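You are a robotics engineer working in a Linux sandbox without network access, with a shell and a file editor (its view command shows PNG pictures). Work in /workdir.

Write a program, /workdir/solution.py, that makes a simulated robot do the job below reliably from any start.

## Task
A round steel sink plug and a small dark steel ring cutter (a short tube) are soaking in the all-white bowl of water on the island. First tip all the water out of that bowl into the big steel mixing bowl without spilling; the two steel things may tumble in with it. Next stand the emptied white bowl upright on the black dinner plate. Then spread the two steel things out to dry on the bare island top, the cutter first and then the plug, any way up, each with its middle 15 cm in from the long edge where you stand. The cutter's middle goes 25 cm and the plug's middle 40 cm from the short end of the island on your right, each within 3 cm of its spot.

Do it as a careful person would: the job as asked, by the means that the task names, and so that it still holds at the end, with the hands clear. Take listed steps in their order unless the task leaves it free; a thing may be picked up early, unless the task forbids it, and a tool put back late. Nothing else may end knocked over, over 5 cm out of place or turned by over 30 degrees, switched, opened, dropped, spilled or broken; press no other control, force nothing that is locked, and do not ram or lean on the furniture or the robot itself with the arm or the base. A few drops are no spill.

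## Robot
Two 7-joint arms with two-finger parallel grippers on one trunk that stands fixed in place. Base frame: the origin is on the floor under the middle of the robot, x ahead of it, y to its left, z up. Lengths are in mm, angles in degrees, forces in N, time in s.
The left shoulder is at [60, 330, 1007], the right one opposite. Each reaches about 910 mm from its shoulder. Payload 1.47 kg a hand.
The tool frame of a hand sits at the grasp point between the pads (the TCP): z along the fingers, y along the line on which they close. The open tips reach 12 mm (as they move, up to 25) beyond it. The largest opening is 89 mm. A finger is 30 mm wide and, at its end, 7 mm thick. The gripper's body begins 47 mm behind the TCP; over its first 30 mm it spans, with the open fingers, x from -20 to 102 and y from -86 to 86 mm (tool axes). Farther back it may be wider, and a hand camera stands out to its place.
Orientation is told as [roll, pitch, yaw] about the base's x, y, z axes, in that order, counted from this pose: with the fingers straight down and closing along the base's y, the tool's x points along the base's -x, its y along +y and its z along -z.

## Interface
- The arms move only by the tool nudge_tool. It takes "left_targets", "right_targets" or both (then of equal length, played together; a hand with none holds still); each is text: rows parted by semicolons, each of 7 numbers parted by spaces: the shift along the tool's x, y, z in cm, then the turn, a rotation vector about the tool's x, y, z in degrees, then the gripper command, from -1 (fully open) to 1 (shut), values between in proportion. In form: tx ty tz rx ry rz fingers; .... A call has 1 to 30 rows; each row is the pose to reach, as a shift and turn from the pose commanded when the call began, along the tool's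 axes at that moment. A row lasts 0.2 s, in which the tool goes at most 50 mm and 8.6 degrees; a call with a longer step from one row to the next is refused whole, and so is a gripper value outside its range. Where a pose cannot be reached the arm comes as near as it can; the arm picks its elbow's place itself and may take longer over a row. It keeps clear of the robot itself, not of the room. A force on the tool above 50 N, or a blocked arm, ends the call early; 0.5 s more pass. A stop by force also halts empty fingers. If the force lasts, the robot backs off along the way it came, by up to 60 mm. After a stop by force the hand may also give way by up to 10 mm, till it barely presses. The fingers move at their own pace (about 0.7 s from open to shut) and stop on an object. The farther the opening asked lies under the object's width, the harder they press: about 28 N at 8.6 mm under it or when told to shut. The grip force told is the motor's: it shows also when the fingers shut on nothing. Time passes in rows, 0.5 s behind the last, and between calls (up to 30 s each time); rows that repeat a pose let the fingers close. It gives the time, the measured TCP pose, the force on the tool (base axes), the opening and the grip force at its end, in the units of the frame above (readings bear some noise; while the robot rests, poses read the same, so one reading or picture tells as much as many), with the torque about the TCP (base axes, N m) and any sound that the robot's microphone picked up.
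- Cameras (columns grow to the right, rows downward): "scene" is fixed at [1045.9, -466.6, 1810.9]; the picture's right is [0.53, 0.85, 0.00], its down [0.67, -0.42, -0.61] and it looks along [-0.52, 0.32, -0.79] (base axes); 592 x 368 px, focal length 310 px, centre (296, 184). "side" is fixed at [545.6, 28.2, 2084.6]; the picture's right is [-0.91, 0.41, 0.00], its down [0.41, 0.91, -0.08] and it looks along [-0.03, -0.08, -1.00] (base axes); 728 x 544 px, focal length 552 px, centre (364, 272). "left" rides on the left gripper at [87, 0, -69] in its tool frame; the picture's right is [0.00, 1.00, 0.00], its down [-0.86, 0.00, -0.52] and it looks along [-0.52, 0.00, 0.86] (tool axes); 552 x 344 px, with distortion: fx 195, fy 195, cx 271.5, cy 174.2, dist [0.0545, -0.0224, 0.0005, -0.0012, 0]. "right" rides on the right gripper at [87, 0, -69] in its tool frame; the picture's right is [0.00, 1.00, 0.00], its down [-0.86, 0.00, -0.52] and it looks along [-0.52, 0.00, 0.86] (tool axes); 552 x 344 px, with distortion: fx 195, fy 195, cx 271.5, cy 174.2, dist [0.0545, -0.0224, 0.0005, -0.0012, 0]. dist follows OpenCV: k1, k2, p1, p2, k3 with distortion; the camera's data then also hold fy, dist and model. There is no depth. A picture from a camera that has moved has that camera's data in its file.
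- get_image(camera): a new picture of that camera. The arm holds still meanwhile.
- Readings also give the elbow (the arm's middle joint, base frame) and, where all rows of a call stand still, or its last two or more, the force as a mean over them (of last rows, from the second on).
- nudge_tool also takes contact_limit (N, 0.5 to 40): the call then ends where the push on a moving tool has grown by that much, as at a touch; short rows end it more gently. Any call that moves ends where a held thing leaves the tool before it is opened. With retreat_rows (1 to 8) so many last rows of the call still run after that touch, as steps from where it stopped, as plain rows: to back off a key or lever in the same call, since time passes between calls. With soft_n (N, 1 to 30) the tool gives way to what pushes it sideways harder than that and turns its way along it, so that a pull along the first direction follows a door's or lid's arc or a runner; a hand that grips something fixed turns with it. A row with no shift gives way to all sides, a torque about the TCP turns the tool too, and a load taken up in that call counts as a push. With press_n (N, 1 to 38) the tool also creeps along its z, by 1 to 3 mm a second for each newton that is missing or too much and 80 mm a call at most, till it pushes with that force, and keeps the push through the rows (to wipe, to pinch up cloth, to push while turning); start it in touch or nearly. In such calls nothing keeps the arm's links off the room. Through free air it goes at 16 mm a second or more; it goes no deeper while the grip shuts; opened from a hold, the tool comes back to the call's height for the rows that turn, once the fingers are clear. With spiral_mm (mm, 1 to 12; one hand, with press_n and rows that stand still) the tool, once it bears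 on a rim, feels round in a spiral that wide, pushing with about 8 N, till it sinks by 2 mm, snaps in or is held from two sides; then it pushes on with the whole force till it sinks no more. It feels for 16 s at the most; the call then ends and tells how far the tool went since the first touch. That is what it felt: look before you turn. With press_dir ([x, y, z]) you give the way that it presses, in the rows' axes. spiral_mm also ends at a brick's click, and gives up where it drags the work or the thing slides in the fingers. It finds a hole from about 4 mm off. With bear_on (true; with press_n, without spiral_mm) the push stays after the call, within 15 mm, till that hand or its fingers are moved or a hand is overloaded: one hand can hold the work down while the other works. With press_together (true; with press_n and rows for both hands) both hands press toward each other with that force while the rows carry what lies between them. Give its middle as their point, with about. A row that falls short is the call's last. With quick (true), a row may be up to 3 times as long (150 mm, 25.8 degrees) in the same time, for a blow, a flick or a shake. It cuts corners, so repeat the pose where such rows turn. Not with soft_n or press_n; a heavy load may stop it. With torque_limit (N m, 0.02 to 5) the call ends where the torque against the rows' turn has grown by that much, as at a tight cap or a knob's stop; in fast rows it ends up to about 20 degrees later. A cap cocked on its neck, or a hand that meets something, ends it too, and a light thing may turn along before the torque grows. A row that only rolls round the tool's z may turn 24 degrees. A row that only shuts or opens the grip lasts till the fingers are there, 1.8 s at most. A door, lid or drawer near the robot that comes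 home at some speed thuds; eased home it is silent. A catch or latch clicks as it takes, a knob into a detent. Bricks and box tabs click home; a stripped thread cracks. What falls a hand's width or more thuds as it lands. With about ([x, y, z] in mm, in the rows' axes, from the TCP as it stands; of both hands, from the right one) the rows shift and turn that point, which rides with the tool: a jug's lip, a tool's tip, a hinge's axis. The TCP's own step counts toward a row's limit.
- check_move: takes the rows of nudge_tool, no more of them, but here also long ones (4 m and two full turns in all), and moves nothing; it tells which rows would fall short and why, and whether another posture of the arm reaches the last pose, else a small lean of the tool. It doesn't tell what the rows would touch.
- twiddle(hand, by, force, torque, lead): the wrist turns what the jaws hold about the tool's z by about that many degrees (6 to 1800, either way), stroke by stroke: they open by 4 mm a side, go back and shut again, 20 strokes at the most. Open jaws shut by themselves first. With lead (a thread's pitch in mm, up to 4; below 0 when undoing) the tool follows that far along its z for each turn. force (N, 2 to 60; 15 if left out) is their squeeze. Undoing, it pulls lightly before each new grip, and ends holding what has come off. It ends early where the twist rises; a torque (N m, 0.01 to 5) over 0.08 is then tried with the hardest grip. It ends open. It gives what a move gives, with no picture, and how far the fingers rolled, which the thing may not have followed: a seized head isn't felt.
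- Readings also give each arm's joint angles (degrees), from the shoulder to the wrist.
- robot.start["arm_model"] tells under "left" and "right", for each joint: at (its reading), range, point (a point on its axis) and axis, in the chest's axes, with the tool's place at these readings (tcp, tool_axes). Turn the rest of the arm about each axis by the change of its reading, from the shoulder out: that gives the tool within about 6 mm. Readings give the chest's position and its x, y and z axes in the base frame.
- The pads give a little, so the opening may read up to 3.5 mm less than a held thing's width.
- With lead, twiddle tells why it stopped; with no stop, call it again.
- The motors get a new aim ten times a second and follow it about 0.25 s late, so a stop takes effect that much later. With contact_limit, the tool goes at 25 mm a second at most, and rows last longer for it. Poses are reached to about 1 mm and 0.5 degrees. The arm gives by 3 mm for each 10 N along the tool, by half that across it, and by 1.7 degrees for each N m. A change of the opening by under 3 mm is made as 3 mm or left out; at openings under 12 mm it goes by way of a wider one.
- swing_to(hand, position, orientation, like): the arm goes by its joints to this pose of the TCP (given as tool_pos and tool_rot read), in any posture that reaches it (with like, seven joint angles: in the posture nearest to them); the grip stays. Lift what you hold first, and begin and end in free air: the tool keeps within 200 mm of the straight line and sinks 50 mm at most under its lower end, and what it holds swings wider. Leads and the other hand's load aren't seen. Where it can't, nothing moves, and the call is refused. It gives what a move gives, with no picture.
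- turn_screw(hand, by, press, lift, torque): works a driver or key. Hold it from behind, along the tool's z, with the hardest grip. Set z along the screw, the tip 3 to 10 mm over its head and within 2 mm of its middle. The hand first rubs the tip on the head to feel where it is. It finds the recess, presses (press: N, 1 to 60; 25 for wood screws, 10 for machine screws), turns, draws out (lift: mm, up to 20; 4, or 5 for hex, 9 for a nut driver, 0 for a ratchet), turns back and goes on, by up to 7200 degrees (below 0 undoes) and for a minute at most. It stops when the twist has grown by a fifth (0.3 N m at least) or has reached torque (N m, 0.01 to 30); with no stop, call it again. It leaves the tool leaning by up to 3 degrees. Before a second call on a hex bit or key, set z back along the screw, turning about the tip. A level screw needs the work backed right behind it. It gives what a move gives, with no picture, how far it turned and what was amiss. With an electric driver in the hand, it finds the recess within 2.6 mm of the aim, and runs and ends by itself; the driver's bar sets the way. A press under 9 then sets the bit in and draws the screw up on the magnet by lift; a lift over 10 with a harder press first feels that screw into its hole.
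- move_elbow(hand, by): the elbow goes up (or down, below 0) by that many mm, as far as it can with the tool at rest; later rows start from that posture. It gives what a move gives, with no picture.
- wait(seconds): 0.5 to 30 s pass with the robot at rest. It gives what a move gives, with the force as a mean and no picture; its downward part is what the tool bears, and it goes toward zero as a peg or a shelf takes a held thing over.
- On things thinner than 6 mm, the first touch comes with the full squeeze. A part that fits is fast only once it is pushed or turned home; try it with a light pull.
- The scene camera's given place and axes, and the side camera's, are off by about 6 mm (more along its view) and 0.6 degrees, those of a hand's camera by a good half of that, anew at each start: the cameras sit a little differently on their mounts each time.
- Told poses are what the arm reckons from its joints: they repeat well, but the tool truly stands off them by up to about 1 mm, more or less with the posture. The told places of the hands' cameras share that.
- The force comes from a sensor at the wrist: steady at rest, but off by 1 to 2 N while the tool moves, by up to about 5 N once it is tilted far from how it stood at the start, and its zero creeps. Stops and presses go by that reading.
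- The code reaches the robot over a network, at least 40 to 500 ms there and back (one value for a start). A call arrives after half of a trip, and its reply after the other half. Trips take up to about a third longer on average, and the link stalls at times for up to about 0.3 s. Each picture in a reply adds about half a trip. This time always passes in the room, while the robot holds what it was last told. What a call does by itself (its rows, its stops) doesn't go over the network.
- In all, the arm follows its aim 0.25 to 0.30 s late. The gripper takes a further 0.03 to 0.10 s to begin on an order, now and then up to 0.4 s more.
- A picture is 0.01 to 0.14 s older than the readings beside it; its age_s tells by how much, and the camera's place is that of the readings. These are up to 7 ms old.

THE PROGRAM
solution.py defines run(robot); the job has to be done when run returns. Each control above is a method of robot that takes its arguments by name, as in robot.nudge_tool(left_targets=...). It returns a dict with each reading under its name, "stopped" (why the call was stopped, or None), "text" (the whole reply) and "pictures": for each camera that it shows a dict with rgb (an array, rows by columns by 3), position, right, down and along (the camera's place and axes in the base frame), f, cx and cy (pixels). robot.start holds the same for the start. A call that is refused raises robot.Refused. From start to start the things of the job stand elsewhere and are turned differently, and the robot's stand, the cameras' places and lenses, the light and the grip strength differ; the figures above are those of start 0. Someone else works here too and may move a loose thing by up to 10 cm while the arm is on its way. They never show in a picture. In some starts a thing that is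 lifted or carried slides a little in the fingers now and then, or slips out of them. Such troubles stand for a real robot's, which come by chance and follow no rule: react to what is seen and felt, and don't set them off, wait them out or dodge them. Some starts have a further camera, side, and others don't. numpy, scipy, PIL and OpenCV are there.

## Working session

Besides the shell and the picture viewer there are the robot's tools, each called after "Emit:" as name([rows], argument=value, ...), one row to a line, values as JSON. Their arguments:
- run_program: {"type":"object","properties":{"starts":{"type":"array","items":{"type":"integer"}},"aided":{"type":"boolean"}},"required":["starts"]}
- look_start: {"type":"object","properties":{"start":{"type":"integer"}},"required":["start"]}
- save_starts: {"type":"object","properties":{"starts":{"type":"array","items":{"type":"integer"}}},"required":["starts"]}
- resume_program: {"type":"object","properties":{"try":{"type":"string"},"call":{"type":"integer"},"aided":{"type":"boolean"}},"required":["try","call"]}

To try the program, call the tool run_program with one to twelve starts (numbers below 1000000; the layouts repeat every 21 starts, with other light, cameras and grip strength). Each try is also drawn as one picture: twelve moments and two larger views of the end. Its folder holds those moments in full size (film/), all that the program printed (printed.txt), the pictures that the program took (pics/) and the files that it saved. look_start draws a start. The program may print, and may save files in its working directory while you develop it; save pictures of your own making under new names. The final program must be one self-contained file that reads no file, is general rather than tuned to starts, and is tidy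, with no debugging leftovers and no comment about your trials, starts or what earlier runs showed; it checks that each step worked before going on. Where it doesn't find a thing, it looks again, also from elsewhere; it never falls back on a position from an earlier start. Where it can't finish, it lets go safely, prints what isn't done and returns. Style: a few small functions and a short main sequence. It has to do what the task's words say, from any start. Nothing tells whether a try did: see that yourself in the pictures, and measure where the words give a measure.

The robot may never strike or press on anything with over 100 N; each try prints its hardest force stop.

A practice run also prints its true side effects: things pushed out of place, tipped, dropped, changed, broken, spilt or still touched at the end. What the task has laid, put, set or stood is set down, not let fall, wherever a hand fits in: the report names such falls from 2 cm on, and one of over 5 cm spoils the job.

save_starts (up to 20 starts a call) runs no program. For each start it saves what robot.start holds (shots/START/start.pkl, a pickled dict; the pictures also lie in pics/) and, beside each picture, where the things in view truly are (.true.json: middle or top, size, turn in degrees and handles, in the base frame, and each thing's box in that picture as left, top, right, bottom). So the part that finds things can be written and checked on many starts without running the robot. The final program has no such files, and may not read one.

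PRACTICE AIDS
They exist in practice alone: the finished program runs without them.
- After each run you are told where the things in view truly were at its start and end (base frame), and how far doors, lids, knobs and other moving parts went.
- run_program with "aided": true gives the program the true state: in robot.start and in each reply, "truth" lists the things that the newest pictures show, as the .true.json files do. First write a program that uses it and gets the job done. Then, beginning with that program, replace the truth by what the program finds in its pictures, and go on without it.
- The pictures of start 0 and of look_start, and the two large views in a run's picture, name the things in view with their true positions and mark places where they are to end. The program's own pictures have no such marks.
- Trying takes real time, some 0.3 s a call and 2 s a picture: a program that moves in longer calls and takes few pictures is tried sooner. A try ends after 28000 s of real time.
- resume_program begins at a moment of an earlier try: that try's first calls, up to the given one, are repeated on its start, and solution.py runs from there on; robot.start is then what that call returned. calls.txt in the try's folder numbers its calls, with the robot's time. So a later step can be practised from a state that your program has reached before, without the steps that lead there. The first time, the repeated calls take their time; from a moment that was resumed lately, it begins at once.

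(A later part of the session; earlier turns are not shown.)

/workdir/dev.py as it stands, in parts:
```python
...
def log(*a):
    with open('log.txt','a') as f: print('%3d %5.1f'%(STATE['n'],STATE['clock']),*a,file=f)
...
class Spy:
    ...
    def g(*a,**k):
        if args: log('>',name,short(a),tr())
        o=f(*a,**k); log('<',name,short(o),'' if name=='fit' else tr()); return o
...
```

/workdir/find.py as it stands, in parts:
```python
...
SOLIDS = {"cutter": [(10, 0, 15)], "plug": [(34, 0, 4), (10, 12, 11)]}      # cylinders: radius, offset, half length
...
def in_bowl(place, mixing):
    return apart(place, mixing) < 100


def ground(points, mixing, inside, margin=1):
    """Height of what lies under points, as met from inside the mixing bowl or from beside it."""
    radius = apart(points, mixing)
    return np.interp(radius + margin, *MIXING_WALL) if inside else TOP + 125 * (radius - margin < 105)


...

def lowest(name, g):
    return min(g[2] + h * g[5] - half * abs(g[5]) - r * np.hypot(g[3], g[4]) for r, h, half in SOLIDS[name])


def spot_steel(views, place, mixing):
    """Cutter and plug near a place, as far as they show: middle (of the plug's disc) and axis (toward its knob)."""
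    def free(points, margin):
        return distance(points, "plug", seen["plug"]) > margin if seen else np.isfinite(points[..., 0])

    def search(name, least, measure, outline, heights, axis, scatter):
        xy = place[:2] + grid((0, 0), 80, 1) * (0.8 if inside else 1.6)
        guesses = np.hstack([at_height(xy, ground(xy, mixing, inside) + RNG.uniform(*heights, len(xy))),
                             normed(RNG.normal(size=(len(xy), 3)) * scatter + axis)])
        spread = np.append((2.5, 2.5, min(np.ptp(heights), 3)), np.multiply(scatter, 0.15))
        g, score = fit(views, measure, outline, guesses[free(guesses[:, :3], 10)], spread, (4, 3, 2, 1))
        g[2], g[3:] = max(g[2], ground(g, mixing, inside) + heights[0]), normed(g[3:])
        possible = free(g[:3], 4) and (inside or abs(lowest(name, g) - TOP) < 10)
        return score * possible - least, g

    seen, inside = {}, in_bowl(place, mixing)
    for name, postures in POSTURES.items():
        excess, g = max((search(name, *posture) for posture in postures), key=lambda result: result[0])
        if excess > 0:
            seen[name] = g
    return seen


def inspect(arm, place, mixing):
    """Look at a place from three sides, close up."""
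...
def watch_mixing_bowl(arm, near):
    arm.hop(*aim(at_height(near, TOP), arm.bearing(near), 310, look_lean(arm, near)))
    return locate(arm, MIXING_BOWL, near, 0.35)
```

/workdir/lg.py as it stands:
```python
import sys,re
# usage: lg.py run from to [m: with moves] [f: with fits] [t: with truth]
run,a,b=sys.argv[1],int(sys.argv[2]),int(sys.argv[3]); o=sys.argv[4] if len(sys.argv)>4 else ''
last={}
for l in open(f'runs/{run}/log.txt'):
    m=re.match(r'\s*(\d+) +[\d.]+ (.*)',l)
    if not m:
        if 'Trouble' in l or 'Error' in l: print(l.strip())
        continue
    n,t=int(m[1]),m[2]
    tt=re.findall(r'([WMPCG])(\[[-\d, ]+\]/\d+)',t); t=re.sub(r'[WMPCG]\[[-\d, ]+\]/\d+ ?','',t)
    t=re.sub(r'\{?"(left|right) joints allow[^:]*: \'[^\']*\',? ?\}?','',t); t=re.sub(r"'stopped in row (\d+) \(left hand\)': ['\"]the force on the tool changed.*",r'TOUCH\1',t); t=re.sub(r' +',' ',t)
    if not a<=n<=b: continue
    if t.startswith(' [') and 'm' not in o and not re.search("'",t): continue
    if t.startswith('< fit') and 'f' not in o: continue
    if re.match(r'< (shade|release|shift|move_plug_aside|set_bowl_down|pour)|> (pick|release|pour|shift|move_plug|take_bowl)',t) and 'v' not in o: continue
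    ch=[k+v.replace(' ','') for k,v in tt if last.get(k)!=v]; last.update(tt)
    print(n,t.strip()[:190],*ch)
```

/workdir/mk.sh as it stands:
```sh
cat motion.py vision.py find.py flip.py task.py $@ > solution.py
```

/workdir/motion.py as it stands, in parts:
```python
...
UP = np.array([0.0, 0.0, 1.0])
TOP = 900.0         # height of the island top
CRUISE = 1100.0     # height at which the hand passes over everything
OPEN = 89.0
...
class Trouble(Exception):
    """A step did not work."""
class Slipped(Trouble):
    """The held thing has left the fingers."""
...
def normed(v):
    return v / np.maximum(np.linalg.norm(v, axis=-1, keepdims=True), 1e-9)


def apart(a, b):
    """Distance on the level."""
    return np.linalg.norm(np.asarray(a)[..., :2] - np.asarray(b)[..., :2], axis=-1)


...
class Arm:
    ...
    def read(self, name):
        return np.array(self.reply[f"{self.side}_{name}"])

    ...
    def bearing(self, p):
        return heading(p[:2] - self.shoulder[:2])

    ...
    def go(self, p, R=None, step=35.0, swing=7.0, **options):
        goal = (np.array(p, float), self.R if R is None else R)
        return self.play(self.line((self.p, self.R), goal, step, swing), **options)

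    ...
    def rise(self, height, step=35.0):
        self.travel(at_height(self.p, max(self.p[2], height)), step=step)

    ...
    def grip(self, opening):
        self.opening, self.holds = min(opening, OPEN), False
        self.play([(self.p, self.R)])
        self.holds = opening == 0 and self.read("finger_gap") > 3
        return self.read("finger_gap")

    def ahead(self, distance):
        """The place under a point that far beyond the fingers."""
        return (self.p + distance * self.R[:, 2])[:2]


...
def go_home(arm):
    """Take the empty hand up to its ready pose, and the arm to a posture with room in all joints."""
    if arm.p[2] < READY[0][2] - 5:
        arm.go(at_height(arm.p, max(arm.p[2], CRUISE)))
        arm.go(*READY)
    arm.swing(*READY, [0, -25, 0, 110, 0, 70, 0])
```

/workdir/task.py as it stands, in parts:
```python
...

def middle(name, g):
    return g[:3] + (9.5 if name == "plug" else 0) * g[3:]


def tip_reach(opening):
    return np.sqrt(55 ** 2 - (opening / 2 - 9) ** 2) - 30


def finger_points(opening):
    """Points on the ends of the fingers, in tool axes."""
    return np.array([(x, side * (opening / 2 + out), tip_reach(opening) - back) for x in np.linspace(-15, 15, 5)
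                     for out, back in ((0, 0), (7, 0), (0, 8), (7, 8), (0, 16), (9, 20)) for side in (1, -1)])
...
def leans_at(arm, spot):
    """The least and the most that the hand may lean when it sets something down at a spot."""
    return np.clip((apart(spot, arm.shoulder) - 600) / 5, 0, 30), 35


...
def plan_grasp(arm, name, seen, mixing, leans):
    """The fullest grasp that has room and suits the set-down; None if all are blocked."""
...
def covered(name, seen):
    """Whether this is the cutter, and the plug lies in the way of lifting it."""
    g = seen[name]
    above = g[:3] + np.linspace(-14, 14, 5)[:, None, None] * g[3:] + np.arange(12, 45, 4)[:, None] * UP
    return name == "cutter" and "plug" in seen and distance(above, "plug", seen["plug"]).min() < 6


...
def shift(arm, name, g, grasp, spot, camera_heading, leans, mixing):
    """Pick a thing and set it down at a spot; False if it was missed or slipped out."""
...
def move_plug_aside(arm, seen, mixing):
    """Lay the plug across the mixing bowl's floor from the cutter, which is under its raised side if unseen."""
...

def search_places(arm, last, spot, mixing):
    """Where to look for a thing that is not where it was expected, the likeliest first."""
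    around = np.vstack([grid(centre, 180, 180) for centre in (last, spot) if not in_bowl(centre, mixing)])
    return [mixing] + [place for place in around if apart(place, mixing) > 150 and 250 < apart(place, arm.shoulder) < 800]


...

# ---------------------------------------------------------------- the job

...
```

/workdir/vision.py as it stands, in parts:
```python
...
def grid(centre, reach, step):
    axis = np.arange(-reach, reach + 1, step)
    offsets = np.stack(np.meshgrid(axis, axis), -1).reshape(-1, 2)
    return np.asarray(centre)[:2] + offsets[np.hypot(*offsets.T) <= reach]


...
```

```bash
cd /workdir && python3 - <<'EOF'
def rep(s,a,b):
    assert s.count(a)==1,(s.count(a),a)
    return s.replace(a,b)
f=open('find.py').read()
a=f.index('def lowest'); b=f.index('def spot_steel')
f=f[:a]+'''def middle(name, g):
    return g[:3] + (9.5 if name == "plug" else 0) * g[3:]


def rests(name, g):
    """Whether the thing could lie like this on the bare top."""
    lowest = min(g[2] + h * g[5] - half * abs(g[5]) - r * np.hypot(g[3], g[4]) for r, h, half in SOLIDS[name])
    return lowest > TOP - 10 and middle(name, g)[2] < TOP + 24


'''+f[b:]
f=rep(f,"(inside or abs(lowest(name, g) - TOP) < 10)","(inside or rests(name, g))")
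f=rep(f,"(radius - margin < 105)","(radius - margin < 128)")
open('find.py','w').write(f)
t=open('task.py').read()
t=rep(t,'''def middle(name, g):
    return g[:3] + (9.5 if name == "plug" else 0) * g[3:]


''','')
a=t.index('def search_places'); b=t.index('# ---------------------------------------------------------------- the job')
t=t[:a]+'''def search_places(arm, last, mixing):
    """Where to look for a thing: twice where it was last, then ever farther around."""
    offsets = grid(last, 510, 170) - mixing
    around = mixing + normed(offsets) * np.maximum(np.linalg.norm(offsets, axis=1, keepdims=True), 175)
    places = [mixing] + [place for place in around if 250 < apart(place, arm.shoulder) < 800]
    return [last[:2]] + sorted(places, key=lambda place: apart(place, last))


def lay_out(arm, name, last, spot, mixing):
    """Bring a steel thing to its spot from wherever it is, till it is seen there; gives the mixing bowl's place."""
    places, asides, leans, set_down = [], 0, leans_at(arm, spot), True
    for _ in range(36):
        place, *places = places or search_places(arm, last, mixing)
        arm.opening = OPEN
        try:
            if in_bowl(arm.p, mixing):
                arm.rise(CRUISE)
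            if in_bowl(place, mixing):
                place = mixing = watch_mixing_bowl(arm, mixing)
            seen = inspect(arm, place, mixing)
            if name in seen:
                last, places = middle(name, seen[name]), []
                if set_down and apart(last, spot) < 17:
                    return mixing
            grasp = name in seen and not covered(name, seen) and plan_grasp(arm, name, seen, mixing, leans)
            if grasp:
                set_down = shift(arm, name, seen[name], grasp, spot, arm.bearing(spot), leans, mixing)
                last = arm.ahead(20)
            elif name == "cutter" and "plug" in seen and in_bowl(np.array([last[:2], place]), mixing).all() and asides < 7:
                places, asides = [], asides + 1
                move_plug_aside(arm, seen, mixing)
        except Trouble:
            if arm.holds:
                raise
            go_home(arm)
    raise Trouble(f"the {name} is not on its spot")


'''+t[b:]
t=rep(t,'in_bowl(np.array([last[:2], place]), mixing).all() and asides < 7','in_bowl(last, mixing) and in_bowl(place, mixing) and asides < 7')
open('task.py','w').write(t)
EOF
sh mk.sh dev.py; python3 -c "import solution"; awk 'length>120{print FILENAME": "length": "$0}' motion.py vision.py find.py flip.py task.py | cut -c1-100
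```

```text
vision.py: 124:     corners = np.array([[15.8, 52, -10.5], [15.8, 51.4, 9.3], [15.8, 44.5, 9.3], [-1
vision.py: 125:     points, tangents = (a.reshape(-1, 3) for a in stroke(corners[:-1], np.diff(corne
task.py: 123:     knuckles = [(x, opening / 2 + out, tip_reach(opening) - back) for x in (-15, 15) f
task.py: 121:             elif name == "cutter" and "plug" in seen and in_bowl(last, mixing) and in_
```

```bash
cd /workdir && cat > inj.py <<'EOF'

# fault injection (development only)
MODE={}
_survey=survey
def survey(arm,views):
    w,p,m,u=_survey(arm,views)
    if MODE.get('offset'): w,p,m=w+(70,-65),p+(-60,-75),m+(-30,92); log('INJ offsets')
    return w,p,m,u
def lose(arm):
    log('INJ lose'); arm.grip(34); arm.go(arm.p+45*UP,step=20); arm.grip(0); raise Slipped('x')
_take=take_bowl
def take_bowl(arm,*a):
    _take(arm,*a)
    if MODE.pop('lose_take',0): arm.go(arm.p-17*UP,step=5); lose(arm)
_set=set_bowl_down
def set_bowl_down(arm,place,floor):
    k=MODE.pop('lose_set',0)
    if k:
        _set(arm,place+k,floor); lose(arm)
    _set(arm,place,floor)
_turn_over=turn_over
def turn_over(arm,home,way): _turn_over(arm,home+np.array(MODE.get('home',(0,0))),way)
_run2=run
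def run(robot):
    m=[t for t in robot.start['truth'] if t['name']=='steel mixing bowl'][0]['centre']
    MODE.update({464:dict(offset=1,noside=1),495:dict(lose_take=1,lose_set=(-50,30),noside=1),449:dict(lose_set=(-205,60),noside=1),536:dict(home=(-35,45),noside=1),133:dict(offset=1,noside=1),342:dict(noside=1,lose_set=(-10,5))}[int(m[0])])
    if MODE.get('noside'): del robot.start['pictures']['side']
    _run2(robot)
EOF
sh mk.sh dev.py inj.py; python3 -c "import solution"
```

```text
(no output)
```

Emit:
run_program(starts=[46,48,49,74,47,54], aided=true)

```text
start 46: the program ran to its end; ended at 452 s after 289 calls; force stops 0; side effects: none; picture: runs/025_start46/film.png
truly, at the start (base frame, mm): cereal bowl middle [560.0, 70.0, 934.0], turned -90.0 degrees; steel mixing bowl middle [464.0, 406.0, 962.0], turned 171.0 degrees; dinner plate middle [780.0, 0.0, 912.0], turned -90.0 degrees; dark steel cookie cutter middle [560.0, 48.0, 930.0], turned -90.0 degrees; concrete island top top [764.0, 730.0, 900.0], turned -90.0 degrees; plug middle [560.0, 70.0, 921.0], turned -90.0 degrees
truly, at the end (base frame, mm): cereal bowl middle [792.0, -2.0, 940.0], turned -91.0 degrees; steel mixing bowl middle [464.0, 406.0, 962.0], turned 171.0 degrees; dinner plate middle [780.0, 0.0, 912.0], turned -90.0 degrees; dark steel cookie cutter middle [487.0, -106.0, 910.0], turned 45.0 degrees; concrete island top top [764.0, 730.0, 900.0], turned -90.0 degrees; plug middle [478.0, 42.0, 913.0], turned 70.0 degrees
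truly, parts that move: top right island unit pan drawer slides from 0 (shut) to 685 (open) mm: 0 at the start, 0 to 0 on the way, 0 at the end; middle right island unit pan drawer slides from 0 (shut) to 685 (open) mm: 0 at the start, 0 to 0 on the way, 0 at the end

start 48: the program ran to its end; ended at 398 s after 210 calls; force stops 0; side effects: none; picture: runs/025_start48/film.png
truly, at the start (base frame, mm): cereal bowl middle [560.0, 70.0, 934.0], turned -90.0 degrees; steel mixing bowl middle [495.0, 420.0, 962.0], turned -74.0 degrees; dinner plate middle [780.0, 0.0, 912.0], turned -90.0 degrees; dark steel cookie cutter middle [560.0, 48.0, 930.0], turned -90.0 degrees; concrete island top top [764.0, 730.0, 900.0], turned -90.0 degrees; plug middle [560.0, 70.0, 921.0], turned -90.0 degrees
truly, at the end (base frame, mm): cereal bowl middle [788.0, 4.0, 940.0], turned -90.0 degrees; steel mixing bowl middle [495.0, 421.0, 962.0], turned -74.0 degrees; dinner plate middle [780.0, 0.0, 912.0], turned -90.0 degrees; dark steel cookie cutter middle [470.0, -106.0, 910.0], turned 44.0 degrees; plug middle [480.0, 41.0, 913.0], turned 157.0 degrees
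truly, parts that move: top right island unit pan drawer slides from 0 (shut) to 685 (open) mm: 0 at the start, 0 to 0 on the way, 0 at the end; middle right island unit pan drawer slides from 0 (shut) to 685 (open) mm: 0 at the start, 0 to 0 on the way, 0 at the end

start 49: the program crashed; ended at 0 s after 0 calls; force stops 0; side effects: none; picture: runs/025_start49/film.png
truly, at the start (base frame, mm): cereal bowl middle [560.0, 70.0, 934.0], turned -90.0 degrees; steel mixing bowl middle [450.0, 411.0, 962.0], turned 21.0 degrees; dinner plate middle [780.0, 0.0, 912.0], turned -90.0 degrees; dark steel cookie cutter middle [560.0, 48.0, 930.0], turned -90.0 degrees; concrete island top top [764.0, 730.0, 900.0], turned -90.0 degrees; plug middle [560.0, 70.0, 921.0], turned -90.0 degrees
truly, at the end (base frame, mm): cereal bowl middle [560.0, 70.0, 934.0], turned -90.0 degrees; steel mixing bowl middle [450.0, 411.0, 962.0], turned 21.0 degrees; dinner plate middle [780.0, 0.0, 912.0], turned -90.0 degrees; dark steel cookie cutter middle [560.0, 48.0, 930.0], turned -90.0 degrees; concrete island top top [764.0, 730.0, 900.0], turned -90.0 degrees; plug middle [560.0, 70.0, 921.0], turned -90.0 degrees
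Traceback (most recent call last):
  File "solution.py", line 1047, in run
    MODE.update({464:dict(offset=1,noside=1),495:dict(lose_take=1,lose_set=(-50,30),noside=1),449:dict(lose_set=(-205,60),noside=1),536:dict(home=(-35,45),noside=1),133:dict(offset=1,noside=1),342:dict(noside=1,lose_set=(-10,5))}[int(m[0])])
                ~~~~~~~~~~~~~~~~~~~~~~~~~~~~~~~~~~~~~~~~~~~~~~~~~~~~~~~~~~~~~~~~~~~~~~~~~~~~~~~~~~~~~~~~~~~~~~~~~~~~~~~~~~~~~~~~~~~~~~~~~~~~~~~~~~~~~~~~~~~~~~~~~~~~~~~~~~~~~~~~~~~~~~~~~~~~~~~~~~~~~~~~~~~~~~~~~~~~~~~~~~~~~~~~~~~~~^^^^^^^^^^^
KeyError: 450

start 74: the program ran to its end; ended at 499 s after 280 calls; force stops 0; side effects: mixing bowl was pushed out of place; picture: runs/025_start74/film.png
truly, at the start (base frame, mm): cereal bowl middle [560.0, -30.0, 934.0], turned -90.0 degrees; steel mixing bowl middle [536.0, 533.0, 963.0], turned 117.0 degrees; dinner plate middle [780.0, -100.0, 912.0], turned -90.0 degrees; dark steel cookie cutter middle [560.0, -52.0, 930.0], turned -90.0 degrees; concrete island top top [764.0, 630.0, 900.0], turned -90.0 degrees; plug middle [560.0, -30.0, 921.0], turned -90.0 degrees
truly, at the end (base frame, mm): cereal bowl middle [776.0, -96.0, 940.0], turned -86.0 degrees; steel mixing bowl middle [532.0, 537.0, 962.0], turned 37.0 degrees; dinner plate middle [780.0, -100.0, 912.0], turned -90.0 degrees; dark steel cookie cutter middle [480.0, -214.0, 910.0], turned 38.0 degrees; concrete island top top [764.0, 630.0, 900.0], turned -90.0 degrees; plug middle [485.0, -64.0, 913.0], turned 94.0 degrees
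truly, parts that move: top right island unit pan drawer slides from 0 (shut) to 685 (open) mm: 0 at the start, 0 to 0 on the way, 0 at the end; middle right island unit pan drawer slides from 0 (shut) to 685 (open) mm: 0 at the start, 0 to 0 on the way, 0 at the end

start 47: the program ran to its end; ended at 298 s after 177 calls; force stops 0; side effects: none; picture: runs/025_start47/film.png
truly, at the start (base frame, mm): cereal bowl middle [452.0, 481.0, 934.0], turned -45.0 degrees; steel mixing bowl middle [133.0, 658.0, 962.0], turned 163.0 degrees; dinner plate middle [657.0, 587.0, 912.0], turned -45.0 degrees; dark steel cookie cutter middle [468.0, 465.0, 930.0], turned -45.0 degrees; concrete island top top [130.0, 1092.0, 900.0], turned -45.0 degrees; plug middle [452.0, 481.0, 921.0], turned -45.0 degrees
truly, at the end (base frame, mm): cereal bowl middle [665.0, 589.0, 940.0], turned -45.0 degrees; steel mixing bowl middle [132.0, 659.0, 962.0], turned 163.0 degrees; dinner plate middle [657.0, 587.0, 912.0], turned -45.0 degrees; dark steel cookie cutter middle [524.0, 296.0, 910.0], turned -4.0 degrees; concrete island top top [130.0, 1092.0, 900.0], turned -45.0 degrees; plug middle [420.0, 407.0, 913.0], turned 83.0 degrees
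truly, parts that move: top right island unit pan drawer slides from 0 (shut) to 685 (open) mm: 0 at the start, 0 to 0 on the way, 0 at the end; middle right island unit pan drawer slides from 0 (shut) to 685 (open) mm: 0 at the start, 0 to 0 on the way, 0 at the end

start 54: the program ran to its end; ended at 309 s after 171 calls; force stops 0; side effects: none; picture: runs/025_start54/film.png
truly, at the start (base frame, mm): cereal bowl middle [410.0, -180.0, 934.0], turned -90.0 degrees; steel mixing bowl middle [342.0, 276.0, 962.0], turned 5.0 degrees; dinner plate middle [630.0, -250.0, 912.0], turned -90.0 degrees; dark steel cookie cutter middle [410.0, -202.0, 930.0], turned -90.0 degrees; concrete island top top [614.0, 480.0, 900.0], turned -90.0 degrees; plug middle [410.0, -180.0, 921.0], turned -90.0 degrees; teaspoon middle [590.0, -10.0, 907.0], turned -10.0 degrees
truly, at the end (base frame, mm): cereal bowl middle [628.0, -251.0, 940.0], turned -75.0 degrees; steel mixing bowl middle [342.0, 276.0, 962.0], turned 5.0 degrees; dinner plate middle [630.0, -250.0, 912.0], turned -90.0 degrees; dark steel cookie cutter middle [331.0, -360.0, 910.0], turned -68.0 degrees; concrete island top top [614.0, 480.0, 900.0], turned -90.0 degrees; plug middle [330.0, -213.0, 913.0], turned 143.0 degrees; brown boiled egg middle [670.0, 366.0, 946.0], turned 112.0 degrees; small glass dish middle [729.0, 275.0, 940.0], turned -90.0 degrees; conical flask middle [785.0, 359.0, 968.0], turned -121.0 degrees
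```

```bash
cd /workdir && sed -i 's/449:dict/450:dict/' inj.py && sh mk.sh dev.py inj.py; for s in 46 48 74; do echo == $s; python3 lg.py 025_start$s 0 700 | cut -c1-170 | grep -v "check:" | grep -v "lay_out\|covered\|go_home\|spot_corner"; done
```

```text
== 46
3 < spot_dishes ([558. 65.9] [780.9 -2.9] [462.8 403.3] False)
3 INJ offsets
12 < find_corner [ 335.3 -360. 0.6]
17 < locate [462.2 408.2]
24 < locate [561.4 71.4]
28 < locate [561.2 71.5]
34 < take_bowl None W[563,70,959]/0 C[563,48,955]/0 G[562,70,947]/0
40 < locate [462.4 406.9] W[465,391,1092]/1 C[563,48,1088]/0 G[466,391,1079]/1
48 < bowl_is_empty True W[470,356,1142]/108 G[455,427,921]/140
55 < locate [786.9 -0.6] W[463,394,1089]/4
59 < locate [785.7 0.4]
59 > set_bowl_down (. [785.7 0.4] 906.00)
68 < locate [793.4 0.6]
70 < locate [782.8 2.2]
77 < locate [461.8 408. ]
86 < spot_steel {plug:[452.79 421.55 930.87 0.08 0.65 -0.76] cutter:[443.93 463.22 921.16 -0.17 0.16 -0.97]}
87 < plan_grasp ([447.6 457.1 942.1] R(y88 l42) 20)
95 < pick True G[449,413,921]/140
102 [471 158 996] F [-0.4, 0.2, 0.0] gap 0.0 q [35, -25, -16, 148, 20, 25, -43] 'heard': 'thud', 'stopped in row 7 (left hand)': 'the held thing left the tool; the comman
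113 < spot_steel {cutter:[442.47 185.66 914.6 0.23 -0.12 0.97]}
114 < plan_grasp ([447.1 183.3 927.5] R(y-26 l2) 20)
123 < pick False C[508,118,915]/180
134 < spot_steel {cutter:[508.11 119.4 915. 0. 0. 1. ]}
135 < plan_grasp ([503.3 116. 927.4] R(y-145 l2) 20)
144 < pick True C[507,119,951]/180
146 [ 488 -113 967] F [0.0, 0.2, 0.0] gap 0.0 q [53, 28, -10, 80, 5, 71, -2] 'stopped in row 23 (left hand)': 'the held thing left the tool; the commanded pose is now the
157 < spot_steel {cutter:[ 476.5 -106.16 910. 0.99 -0.16 0. ]} C[476,-108,910]/90
158 < plan_grasp ([ 476.7 -106.2 927. ] R(y-9 l0) 20)
166 < pick True C[476,-107,945]/90
168 [ 481 -107 966] F [-0.1, 0.1, 0.1] gap 0.0 q [52, 26, -7, 82, 3, 71, 13] 'stopped in row 6 (left hand)': 'the held thing left the tool; the commanded pose is now the 
179 < spot_steel {cutter:[521.7 -97.42 910. 0.12 0.99 0. ]} C[521,-100,910]/90
180 < plan_grasp ([521.7 -95.8 927.2] R(y-97 l1) 20)
188 < pick True C[521,-100,945]/90
190 [ 481 -108 968] F [-0.3, -0.1, 0.4] gap 0.0 q [53, 26, -9, 83, 4, 70, -3] 'stopped in row 13 (left hand)': 'the held thing left the tool; the commanded pose is now th
201 < spot_steel {cutter:[ 520.02 -158.32 910. 0.63 -0.77 0. ]} C[519,-161,910]/90
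202 < plan_grasp ([ 517.3 -154.9 928.2] R(y-51 l9) 20)
210 < pick True C[520,-159,946]/90
227 < spot_steel {cutter:[ 487.43 -104.05 910. -0.71 0.71 0. ]} C[487,-106,910]/90
233 < locate [461.6 408.3]
242 < spot_steel {plug:[445.19 408.48 929.42 0.17 0.58 -0.8 ]}
243 < plan_grasp ([449.5 413.4 937.9] R(y-118 l12) 68)
252 < pick True G[451,411,954]/140
275 < spot_steel {plug:[477.62 44.74 924.97 0.07 -0.12 -0.99] cutter:[ 487.93 -103.26 910. -0.73 0.69 0. ]} G[478,42,913]/180
286 < spot_steel {cutter:[ 487.48 -104.13 910. 0.71 -0.7 0. ]}
286 > let_go (. [628. 0.9])
289 < let_go None
289 END
== 48
3 < spot_dishes ([566.3 69. ] [789.8 -3.2] [498.7 419.4] False)
9 < find_corner [ 331.7 -359.8 0.3]
13 < locate [496.3 419.2]
20 < locate [560. 69.8]
26 < take_bowl None W[562,69,961]/0 C[563,46,957]/0 G[562,68,949]/0
27 INJ lose
34 < locate [559.1 70.6] W[559,71,934]/0 C[568,45,930]/0 G[558,71,921]/0
40 < take_bowl None W[562,71,960]/1 C[572,45,956]/1 G[562,70,948]/1
46 < locate [496.5 418.5] W[501,402,1091]/1 C[571,44,1087]/1 G[501,403,1079]/1
54 < bowl_is_empty True W[504,374,1145]/112 M[495,421,962]/0 G[509,429,928]/20
60 < locate [782. 0.5] W[499,402,1092]/1
60 > set_bowl_down (. [732. 30.5] 906.00)
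63 INJ lose
72 < locate [740.1 21.9]
74 < locate [781.2 0.7]
78 < locate [740.5 22.1]
84 < take_bowl None
88 < locate [784.2 3.8]
88 > set_bowl_down (. [784.2 3.8] 906.00)
97 < locate [787.7 3.6]
99 < locate [822.9 11.2]
106 < locate [495.7 419.9]
115 < spot_steel {plug:[508.43 430.5 918.88 0.3 -0.21 0.93] cutter:[486.91 468.48 914.4 0.09 -0.18 0.98]}
116 < plan_grasp ([489.2 463.8 938.6] R(y125 l37) 20)
124 < pick True G[523,422,935]/40
148 < spot_steel {cutter:[ 469.77 -107.61 910. -0.7 0.71 0. ]} C[470,-106,910]/90 G[512,434,917]/0
154 < locate [495.8 419.7]
163 < spot_steel {plug:[513.18 433.47 907.4 -0.02 0.05 1. ]}
164 < plan_grasp ([512.7 435.5 939.4] R(y-104 l3) 19)
173 < pick True G[512,434,954]/0
196 < spot_steel {plug:[480.15 40.24 903. 0.06 -0.04 1. ] cutter:[ 470.7 -107.72 910. 0.71 -0.7 0. ]} G[480,41,913]/0
207 < spot_steel {cutter:[ 469.86 -107.43 910. 0.71 -0.71 0. ]}
207 > let_go (. [566.3 69. ])
210 < let_go None
210 END
== 74
3 < spot_dishes ([562.9 -33. ] [ 781.8 -104.1] [537.6 527.3] True)
9 < find_corner [ 333.6 -462.5 0. ]
9 > right_mixing_bowl (. [537.6 527.3] [ 333.6 -462.5 0. ])
14 < locate [536.5 534.7]
14 > drag (. [536.5 534.7] [399.4 684.7])
25 < locate [388.7 674.6] M[388,671,963]/180
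25 < drag [388.7 674.6]
25 > hook_rim (. [388.7 674.6] 0.01)
34 < hook_rim True M[489,662,1042]/124
34 > turn_over (. [501.5 579.7] 0.01)
43 < turn_over None M[470,577,962]/0
48 < spot_dishes ([563.6 -25.9] [786.5 -99.1] [473.2 578.1] False)
48 > slide_home (. [473.2 578.1] [536.5 534.7])
52 < locate [471.6 579.9]
65 < locate [540.3 583.1] M[538,581,962]/0
82 < locate [531.9 539.3] M[530,537,962]/0
82 < slide_home [531.9 539.3]
82 < right_mixing_bowl [531.9 539.3]
86 < locate [532.4 539.5]
93 < locate [560.4 -31.5]
99 < take_bowl None W[561,-34,960]/1 C[561,-55,956]/1 G[561,-33,948]/1
106 < locate [533.2 538.4] W[562,-33,1092]/1 C[562,-56,1088]/1 G[562,-34,1079]/1
114 < bowl_is_empty True
121 < locate [784.2 -99. ] W[689,-48,1075]/1
121 > set_bowl_down (. [784.2 -99. ] 906.00)
130 < locate [776.7 -97.5] W[950,-340,934]/0
132 < locate [ 782.6 -102.7]
139 < locate [532. 539.8] W[776,-96,940]/0
148 < spot_steel {plug:[514.84 528.26 919.17 0.07 -0.39 0.92]}
149 < plan_grasp ([516.8 512.4 947.3] R(y85 l23) 19)
157 < pick True
175 < locate [532.3 539.7]
184 < spot_steel {plug:[566.91 534.4 913.36 -0.22 0.07 0.97] cutter:[493.55 549.63 914.4 0.97 0.26 0. ]}
185 < plan_grasp ([498.3 548. 932.3] R(y15 l9) 20)
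193 < pick True
217 < spot_steel {cutter:[ 482.35 -214.86 910. -0.62 0.79 0. ]} C[480,-214,910]/90
224 < locate [532.2 539.7]
233 < spot_steel {plug:[566.89 534.55 912.74 -0.21 0.07 0.97]}
234 < plan_grasp ([561.3 540.1 944. ] R(y-111 l13) 19)
243 < pick True M[532,537,962]/0
266 < spot_steel {plug:[487.22 -64.52 903. 0.04 -0.03 1. ] cutter:[ 483.79 -210.27 917.17 -0.41 0.82 0.4 ]} G[515,288,948]/1
277 < spot_steel {cutter:[ 482.62 -214.88 910. 0.62 -0.78 0. ]}
277 > let_go (. [562.9 -33. ])
280 < let_go None
280 END
```

Emit:
run_program(starts=[49], aided=true)

```text
start 49: the program ran to its end; ended at 334 s after 195 calls; force stops 0; side effects: none; picture: runs/026_start49/film.png
truly, at the start (base frame, mm): cereal bowl middle [560.0, 70.0, 934.0], turned -90.0 degrees; steel mixing bowl middle [450.0, 411.0, 962.0], turned 21.0 degrees; dinner plate middle [780.0, 0.0, 912.0], turned -90.0 degrees; dark steel cookie cutter middle [560.0, 48.0, 930.0], turned -90.0 degrees; concrete island top top [764.0, 730.0, 900.0], turned -90.0 degrees; plug middle [560.0, 70.0, 921.0], turned -90.0 degrees
truly, at the end (base frame, mm): cereal bowl middle [784.0, -1.0, 940.0], turned -88.0 degrees; steel mixing bowl middle [450.0, 412.0, 962.0], turned 21.0 degrees; dinner plate middle [780.0, 0.0, 912.0], turned -90.0 degrees; dark steel cookie cutter middle [478.0, -111.0, 910.0], turned -46.0 degrees; concrete island top top [764.0, 730.0, 900.0], turned -90.0 degrees; plug middle [478.0, 38.0, 913.0], turned 93.0 degrees
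truly, parts that move: top right island unit pan drawer slides from 0 (shut) to 685 (open) mm: 0 at the start, 0 to 0 on the way, 0 at the end; middle right island unit pan drawer slides from 0 (shut) to 685 (open) mm: 0 at the start, 0 to 0 on the way, 0 at the end
```

```bash
cd /workdir && ls && cat mk.sh && wc -l motion.py vision.py find.py flip.py task.py
```

```text
base.py
camlib.py
crop.py
dev.py
ds.py
e1.py
e2.py
e3.py
e4.py
e5.py
early.py
ev.sh
find.py
flip.py
flip_old.py
inj.py
kin.py
lg.py
lst.py
mk.sh
motion.py
old1
pics
pics.py
runs
seen.pkl
set.pkl
sheet.py
shots
solution.py
start0
t1.py
t10.py
t11.py
t12.py
t13.py
t14.py
t15.py
t16.py
t17.py
t18.py
t19.py
t2.py
t20.py
t21.py
t22.py
t23.py
t24.py
t25.py
t26.py
t27.py
t28.pkl
t28.py
t28.txt
t29.pkl
t29.py
t29.txt
t3.py
t4.py
t5.py
t6.py
t7.py
t8.py
t9.py
task.py
v
vision.py
vision_old.py
cat motion.py vision.py find.py flip.py task.py $@ > solution.py
  211 motion.py
  135 vision.py
  194 find.py
   89 flip.py
  342 task.py
  971 total
```

```bash
cd /workdir && cat motion.py vision.py
```

```text
"""Empty the white bowl into the mixing bowl, stand it on the plate, lay the cutter and the plug out to dry.

Lengths are in mm and angles in degrees, in the base frame. A pose is a TCP place p and tool axes R.
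"""
from contextlib import suppress

import cv2
import numpy as np
from scipy.spatial.transform import Rotation

UP = np.array([0.0, 0.0, 1.0])
TOP = 900.0         # height of the island top
CRUISE = 1100.0     # height at which the hand passes over everything
OPEN = 89.0
RNG = np.random.default_rng(0)


class Trouble(Exception):
    """A step did not work."""


class Slipped(Trouble):
    """The held thing has left the fingers."""


# ---------------------------------------------------------------- geometry and motion

def unit(heading):
    a = np.radians(heading)
    return np.stack([np.cos(a), np.sin(a), np.zeros_like(a)], -1)


def heading(v):
    return np.degrees(np.arctan2(v[1], v[0]))


def wrap(angle):
    return (angle + 180) % 360 - 180


def normed(v):
    return v / np.maximum(np.linalg.norm(v, axis=-1, keepdims=True), 1e-9)


def apart(a, b):
    """Distance on the level."""
    return np.linalg.norm(np.asarray(a)[..., :2] - np.asarray(b)[..., :2], axis=-1)


def at_height(p, z):
    return np.insert(np.asarray(p, float)[..., :2], 2, z, -1)


def eased(count):
    """Shares of a way, from 0 to 1, that start and end slowly."""
    return (1 - np.cos(np.linspace(0, np.pi, count))) / 2


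def turn(axis, angle):
    return Rotation.from_rotvec(np.multiply(axis, angle), degrees=True).as_matrix()


def attitude(camera_heading, lean=0.0, toward=None):
    """Tool axes: fingers down, camera to one side, then the tips swung by `lean` toward a heading."""
    x = unit(camera_heading)
    swing = turn(unit((camera_heading if toward is None else toward) - 90), lean)
    return swing @ np.column_stack([x, np.cross(-UP, x), -UP])


def yaw_and_lean(R):
    """Tool axes as the camera's heading and a lean (rotation vector) that turns along with it."""
    lean = normed(np.cross(-UP, R[:, 2])) * np.degrees(np.arccos(np.clip(-R[2, 2], -1, 1)))
    yaw = heading(turn(lean, -1) @ R[:, 0])
    return yaw, turn(UP, -yaw) @ lean


READY = np.array([450.0, 300.0, 1230.0]), attitude(0, 25)       # the left hand, which does the work
PARKED = np.array([-30.0, -840.0, 1180.0]), attitude(-10)       # the right hand, out of its way


class Arm:
    """One arm, with its pose as last read, the opening last asked of it and whether it holds something."""

    def __init__(self, robot, side):
        self.robot, self.side, self.opening, self.holds = robot, side, OPEN, False
        self.shoulder = np.add(robot.start["chest position"], robot.start["arm_model"][side]["point"][0])
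        self.settle(robot.start)
        self.mount = mount_error(robot.start["pictures"][side], self.p, self.R)

    def read(self, name):
        return np.array(self.reply[f"{self.side}_{name}"])

    def settle(self, reply):
        self.reply = reply
        self.p = self.read("tool_pos")
        self.R = Rotation.from_euler("xyz", self.read("tool_rot"), degrees=True).as_matrix() @ attitude(180)

    def view(self, reply=None):
        reply = reply or self.robot.get_image(camera=self.side)
        return View(reply["pictures"][self.side], self.R @ self.mount)

    def bearing(self, p):
        return heading(p[:2] - self.shoulder[:2])

    def roll(self, p, R):
        """The last joint's turn, 0 to 360, from its dead spot where the camera faces the shoulder."""
        return (yaw_and_lean(R)[0] - self.bearing(p - 247 * R[:, 2]) + 180) % 360

    def spans(self, p, R):
        """Whether the wrist lies neither too near the shoulder nor too far from it."""
        wrist = p - 247 * R[:, 2] - self.shoulder
        x, y, z = wrist @ R
        return np.hypot(*wrist[:2]) > 170 and np.hypot(np.hypot(x, y) - 76, z) < 630

    def line(self, start, end, step, swing):
        """Poses from start to end, eased, with the wrist turning the way that its range allows."""
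        (p0, R0), (p1, R1) = start, end
        (yaw0, lean0), (yaw1, lean1) = yaw_and_lean(R0), yaw_and_lean(R1)
        roll0, roll1 = self.roll(p0, R0), self.roll(p1, R1)
        if p0 is self.p:
            joint = self.read("joint angles")[6] + 180
            roll0 = joint + wrap(roll0 - joint)
        yaw = roll1 - roll0 + wrap(yaw1 - yaw0 - roll1 + roll0)
        size = max(np.linalg.norm(p1 - p0) / step, (abs(yaw) + np.linalg.norm(lean1 - lean0)) / swing)
        return [(p0 + (p1 - p0) * s, turn(UP, yaw0 + yaw * s) @ turn(lean0 + (lean1 - lean0) * s, 1) @ attitude(0))
                for s in eased(int(1.6 * size) + 2)[1:]]

    def rows(self, poses):
        rows, spin = [], np.zeros(3)
        for p, R, opening in ((*pose, self.opening)[:3] for pose in poses):
            before, spin = spin, Rotation.from_matrix(self.R.T @ R).as_rotvec(degrees=True)
            if np.linalg.norm(spin - before) > 180:
                spin = spin - 360 * normed(spin)
            rows.append([*self.R.T @ (p - self.p) / 10, *spin, 1 - 2 * opening / OPEN])
        return {f"{self.side}_targets": "; ".join(" ".join(f"{v:.3f}" for v in row) for row in rows)}

    def reaches(self, *goals):
        poses = [(self.p, self.R)]
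        for goal in goals:
            poses += self.line(poses[-1], goal, 300, 60)
        return "short" not in self.robot.check_move(**self.rows(poses[1:][-30:]))["text"]

    def play(self, poses, **options):
        """Run the poses, each with an opening of its own or none; False where a touch or a block ended them."""
        for i in range(0, len(poses), 30):
            part = poses[i:i + 30]
            self.settle(self.robot.nudge_tool(**self.rows(part), **options))
            if self.holds and self.read("finger_gap") < 3:
                self.holds = False
                raise Slipped("the held thing slipped out")
            if self.reply["stopped"] or np.linalg.norm(self.p - part[-1][0]) > 9:
                return False
        return True

    def go(self, p, R=None, step=35.0, swing=7.0, **options):
        goal = (np.array(p, float), self.R if R is None else R)
        return self.play(self.line((self.p, self.R), goal, step, swing), **options)

    def travel(self, p, R=None, step=35.0):
        R = self.R if R is None else R
        if not (self.reaches((p, R)) and self.go(p, R, step)):
            raise Trouble(f"the hand cannot get to {np.round(p)}")

    def hop(self, p, R, height=CRUISE, step=35.0):
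        """Back out along the fingers to a safe height, cross over, and come in along them."""
        if self.p[2] < height - 5:
            self.travel(backed(self.p, self.R, height), step=step)
        self.travel(backed(p, R, height), R, step)
        if p[2] < height:
            self.travel(p, step=step)

    def rise(self, height, step=35.0):
        self.travel(at_height(self.p, max(self.p[2], height)), step=step)

    def swing(self, p, R, posture):
        angles = Rotation.from_matrix(R @ attitude(180).T).as_euler("xyz", degrees=True)
        self.settle(self.robot.swing_to(hand=self.side, position=p.tolist(), orientation=angles.tolist(), like=posture))

    def grip(self, opening):
        self.opening, self.holds = min(opening, OPEN), False
        self.play([(self.p, self.R)])
        self.holds = opening == 0 and self.read("finger_gap") > 3
        return self.read("finger_gap")

    def ahead(self, distance):
        """The place under a point that far beyond the fingers."""
        return (self.p + distance * self.R[:, 2])[:2]


def backed(p, R, height):
    return p + R[:, 2] * max(0, height - p[2]) / R[2, 2]


def lower(arm, height):
    """Go straight down toward a height till something touches."""
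    arm.go(at_height(arm.p, height), step=3, contact_limit=3)


def leave_bowl(arm):
    """Let go of a bowl's wall gently, and draw back along the fingers."""
    arm.grip(22)
    arm.grip(32)
    arm.travel(arm.p - 80 * arm.R[:, 2], step=15)


def go_home(arm):
    """Take the empty hand up to its ready pose, and the arm to a posture with room in all joints."""
    if arm.p[2] < READY[0][2] - 5:
        arm.go(at_height(arm.p, max(arm.p[2], CRUISE)))
        arm.go(*READY)
    arm.swing(*READY, [0, -25, 0, 110, 0, 70, 0])


# ---------------------------------------------------------------- fitting outlines to pictures

class View:
    """A picture with its camera, its thinned edges and its tones (brightness and warmth)."""

    def __init__(self, picture, shift=0.0):
        self.cam, self.eye = picture, picture["position"] + shift
        self.axes = np.column_stack([picture[k] for k in ("right", "down", "along")])
        rgb = picture["rgb"].astype(np.float32) + 5
        grey = cv2.resize(np.sqrt(rgb.mean(2)), None, fx=2, fy=2, interpolation=cv2.INTER_CUBIC)
        gx, gy = (cv2.Sobel(cv2.GaussianBlur(grey, (0, 0), 1.6), cv2.CV_32F, *d) for d in ((1, 0), (0, 1)))
        ridge = cv2.Canny((100 * gx).astype(np.int16), (100 * gy).astype(np.int16), 10, 10, L2gradient=True) > 0
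        size = np.hypot(gx, gy) + 1e-6
        self.edges = np.dstack([gx * gx - gy * gy, 2 * gx * gy]) * (ridge / (size ** 2 + 0.64))[..., None]
        matt = cv2.morphologyEx(cv2.GaussianBlur(rgb.mean(2), (0, 0), 0.6), cv2.MORPH_OPEN,
                                cv2.getStructuringElement(cv2.MORPH_ELLIPSE, (7, 7)))
        self.tones = np.log(np.dstack([matt, rgb[..., 0] / rgb[..., 2]]))
        self.blurred = {}

    def project(self, points):
        local = (points - self.eye) @ self.axes
        xy = local[..., :2] / np.maximum(local[..., 2:], 1e-3)
        r2 = np.minimum((xy ** 2).sum(-1, keepdims=True), 2.5)
        k1, k2 = self.cam.get("dist", (0, 0))[:2]
        return xy * (1 + r2 * (k1 + r2 * k2)) * self.cam["f"] + (self.cam["cx"], self.cam["cy"])

    def sample(self, layer, at, blur):
        """Values of a blurred layer at picture points; NaN outside the picture."""
        if (layer, blur) not in self.blurred:
            self.blurred[layer, blur] = cv2.GaussianBlur(getattr(self, layer), (0, 0), blur)
        at = at.astype(np.float32)
        return cv2.remap(self.blurred[layer, blur], at[..., 0], at[..., 1], cv2.INTER_LINEAR, borderValue=[np.nan] * 4)

    def trace(self, points, tangents):
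        at = self.project(points)
        return at, normed(self.project(points + tangents) - at)[..., ::-1] * (-1, 1)

    def beside(self, outline, blur):
        """The tones just outside and just inside an outline."""
        at, across = self.trace(*outline)
        return (self.sample("tones", at + across * side * (0.7 + blur), 0.6 * blur + 0.2) for side in (-1, 1))

    def edginess(self, outline, blur):
        """Near 1 where a crisp edge runs all along the outline."""
        at, across = self.trace(*outline)
        e, c, s = np.nan_to_num(self.sample("edges", 2 * at + 0.5, 2 * blur)), across[..., 0], across[..., 1]
        return np.clip(5 * blur * (e[..., 0] * (c * c - s * s) + e[..., 1] * 2 * c * s), -0.3, 1).mean(-1)

    def darkness(self, outline, blur):
        """Near 1 where the inside of the outline is darker and warmer than its surroundings."""
        outside, inside = self.beside(outline, blur)
        return np.tanh(np.nan_to_num(outside - inside) @ (1.4, -10)).mean(-1)

    def tones_at(self, points):
        return self.sample("tones", self.project(points.reshape(1, -1, 3)), 1)[0]


def fit(views, measure, outline, guesses, spread, blurs=(3, 2, 1), keep=30):
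    """Climb from the best guesses to where the outline suits the views best; gives that and its score."""
    def score(trials, blur):
        parts = np.array_split(trials, len(trials) // 4000 + 1)
        return np.concatenate([np.mean([measure(v, outline(g, v.eye), blur) for v in views], 0) for g in parts])

    best = guesses[np.argsort(-score(guesses, blurs[0]))[:keep]]
    for blur in blurs:
        for shrink in (1, 0.7, 0.5, 0.3):
            trials = best[:, None] + RNG.normal(size=(len(best), 40, best.shape[1])) * spread * shrink * blur / 3
            trials[:, 0] = best
            scores = score(trials.reshape(-1, best.shape[1]), blur).reshape(len(best), -1)
            best = trials[np.arange(len(best)), scores.argmax(1)]
    return best[scores.max(1).argmax()], scores.max()


def grid(centre, reach, step):
    axis = np.arange(-reach, reach + 1, step)
    offsets = np.stack(np.meshgrid(axis, axis), -1).reshape(-1, 2)
    return np.asarray(centre)[:2] + offsets[np.hypot(*offsets.T) <= reach]


def ring(centres, axes, radius, count):
    """Points and tangents of circles."""
    a = normed(np.cross(axes, [0.6, 0.8, 0.001]))[..., None, :]
    b = np.cross(axes[..., None, :], a)
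    t = np.linspace(0, 2 * np.pi, count, endpoint=False)[:, None]
    points = centres[..., None, :] + radius * (a * np.cos(t) + b * np.sin(t))
    return points, np.broadcast_to(b * np.cos(t) - a * np.sin(t), points.shape)


def stroke(starts, ways, spans):
    """Points and tangents of straight lines."""
    points = starts[:, None] + ways[:, None] * spans[:, None]
    return points, np.broadcast_to(ways[:, None], points.shape)


def joined(*outlines):
    return tuple(np.concatenate(part, -2) for part in zip(*outlines))


def level_rings(*rings):
    """Outline of a round thing that stands level, from circles given as (radius, height)."""
    return lambda xy, eye: joined(*(ring(at_height(xy, z), UP, r, int(r / 3) + 8) for r, z in rings))


def tilted_rings(*rings):
    """Outline of a round thing (middle and axis), from circles given as (radius, offset, weight)."""
    return lambda g, eye: joined(*(ring(g[:, :3] + normed(g[:, 3:]) * h, normed(g[:, 3:]), r, n) for r, h, n in rings))


def cutter_outline(g, eye):
    centre, axis = g[:, None, :3], normed(g[:, None, 3:])
    side = normed(np.cross(axis, centre - eye))
    out = np.cross(axis, side) * np.sign((axis * (centre - eye)).sum(-1, keepdims=True))
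    t = np.linspace(0.15, 0.85, 6)[:, None] * np.pi
    half = np.hstack([15 * axis + 10 * (side * np.cos(t) + out * np.sin(t)),
                      np.linspace(12, -12, 7)[:, None] * axis - 10 * side])
    way = np.hstack([out * np.cos(t) - side * np.sin(t), np.repeat(-axis, 7, 1)])
    return centre + np.hstack([half, -half]), np.hstack([way, -way])


def corner_outline(g, eye):
    """The island's two edges from its near right corner (x, y, heading of the short edge)."""
    corner, spans = at_height(g, TOP), np.linspace(10, 600, 32)
    return joined(stroke(corner, -unit(g[:, 2]), -spans), stroke(corner, unit(g[:, 2] + 90), spans))


def mount_error(picture, p, R):
    """How far a hand's camera sits off its told place (tool axes), from where its open fingers show."""
    corners = np.array([[15.8, 52, -10.5], [15.8, 51.4, 9.3], [15.8, 44.5, 9.3], [-14.2, 44.5, 10.2], [-14.2, 44.6, -27.5]])
    points, tangents = (a.reshape(-1, 3) for a in stroke(corners[:-1], np.diff(corners, axis=0), np.linspace(0.15, 0.85, 6)))
    points, tangents = np.vstack([points, points * (1, -1, 1)]), normed(np.vstack([tangents, tangents * (1, -1, 1)]))
    shift, score = fit([View(picture)], View.edginess, lambda g, eye: (p + (points - g[:, None]) @ R.T, tangents @ R.T),
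                       RNG.normal(size=(2000, 3)) * 4, 2, (2, 1, 0.7), 12)
    return shift if score > 0.4 else np.zeros(3)
```

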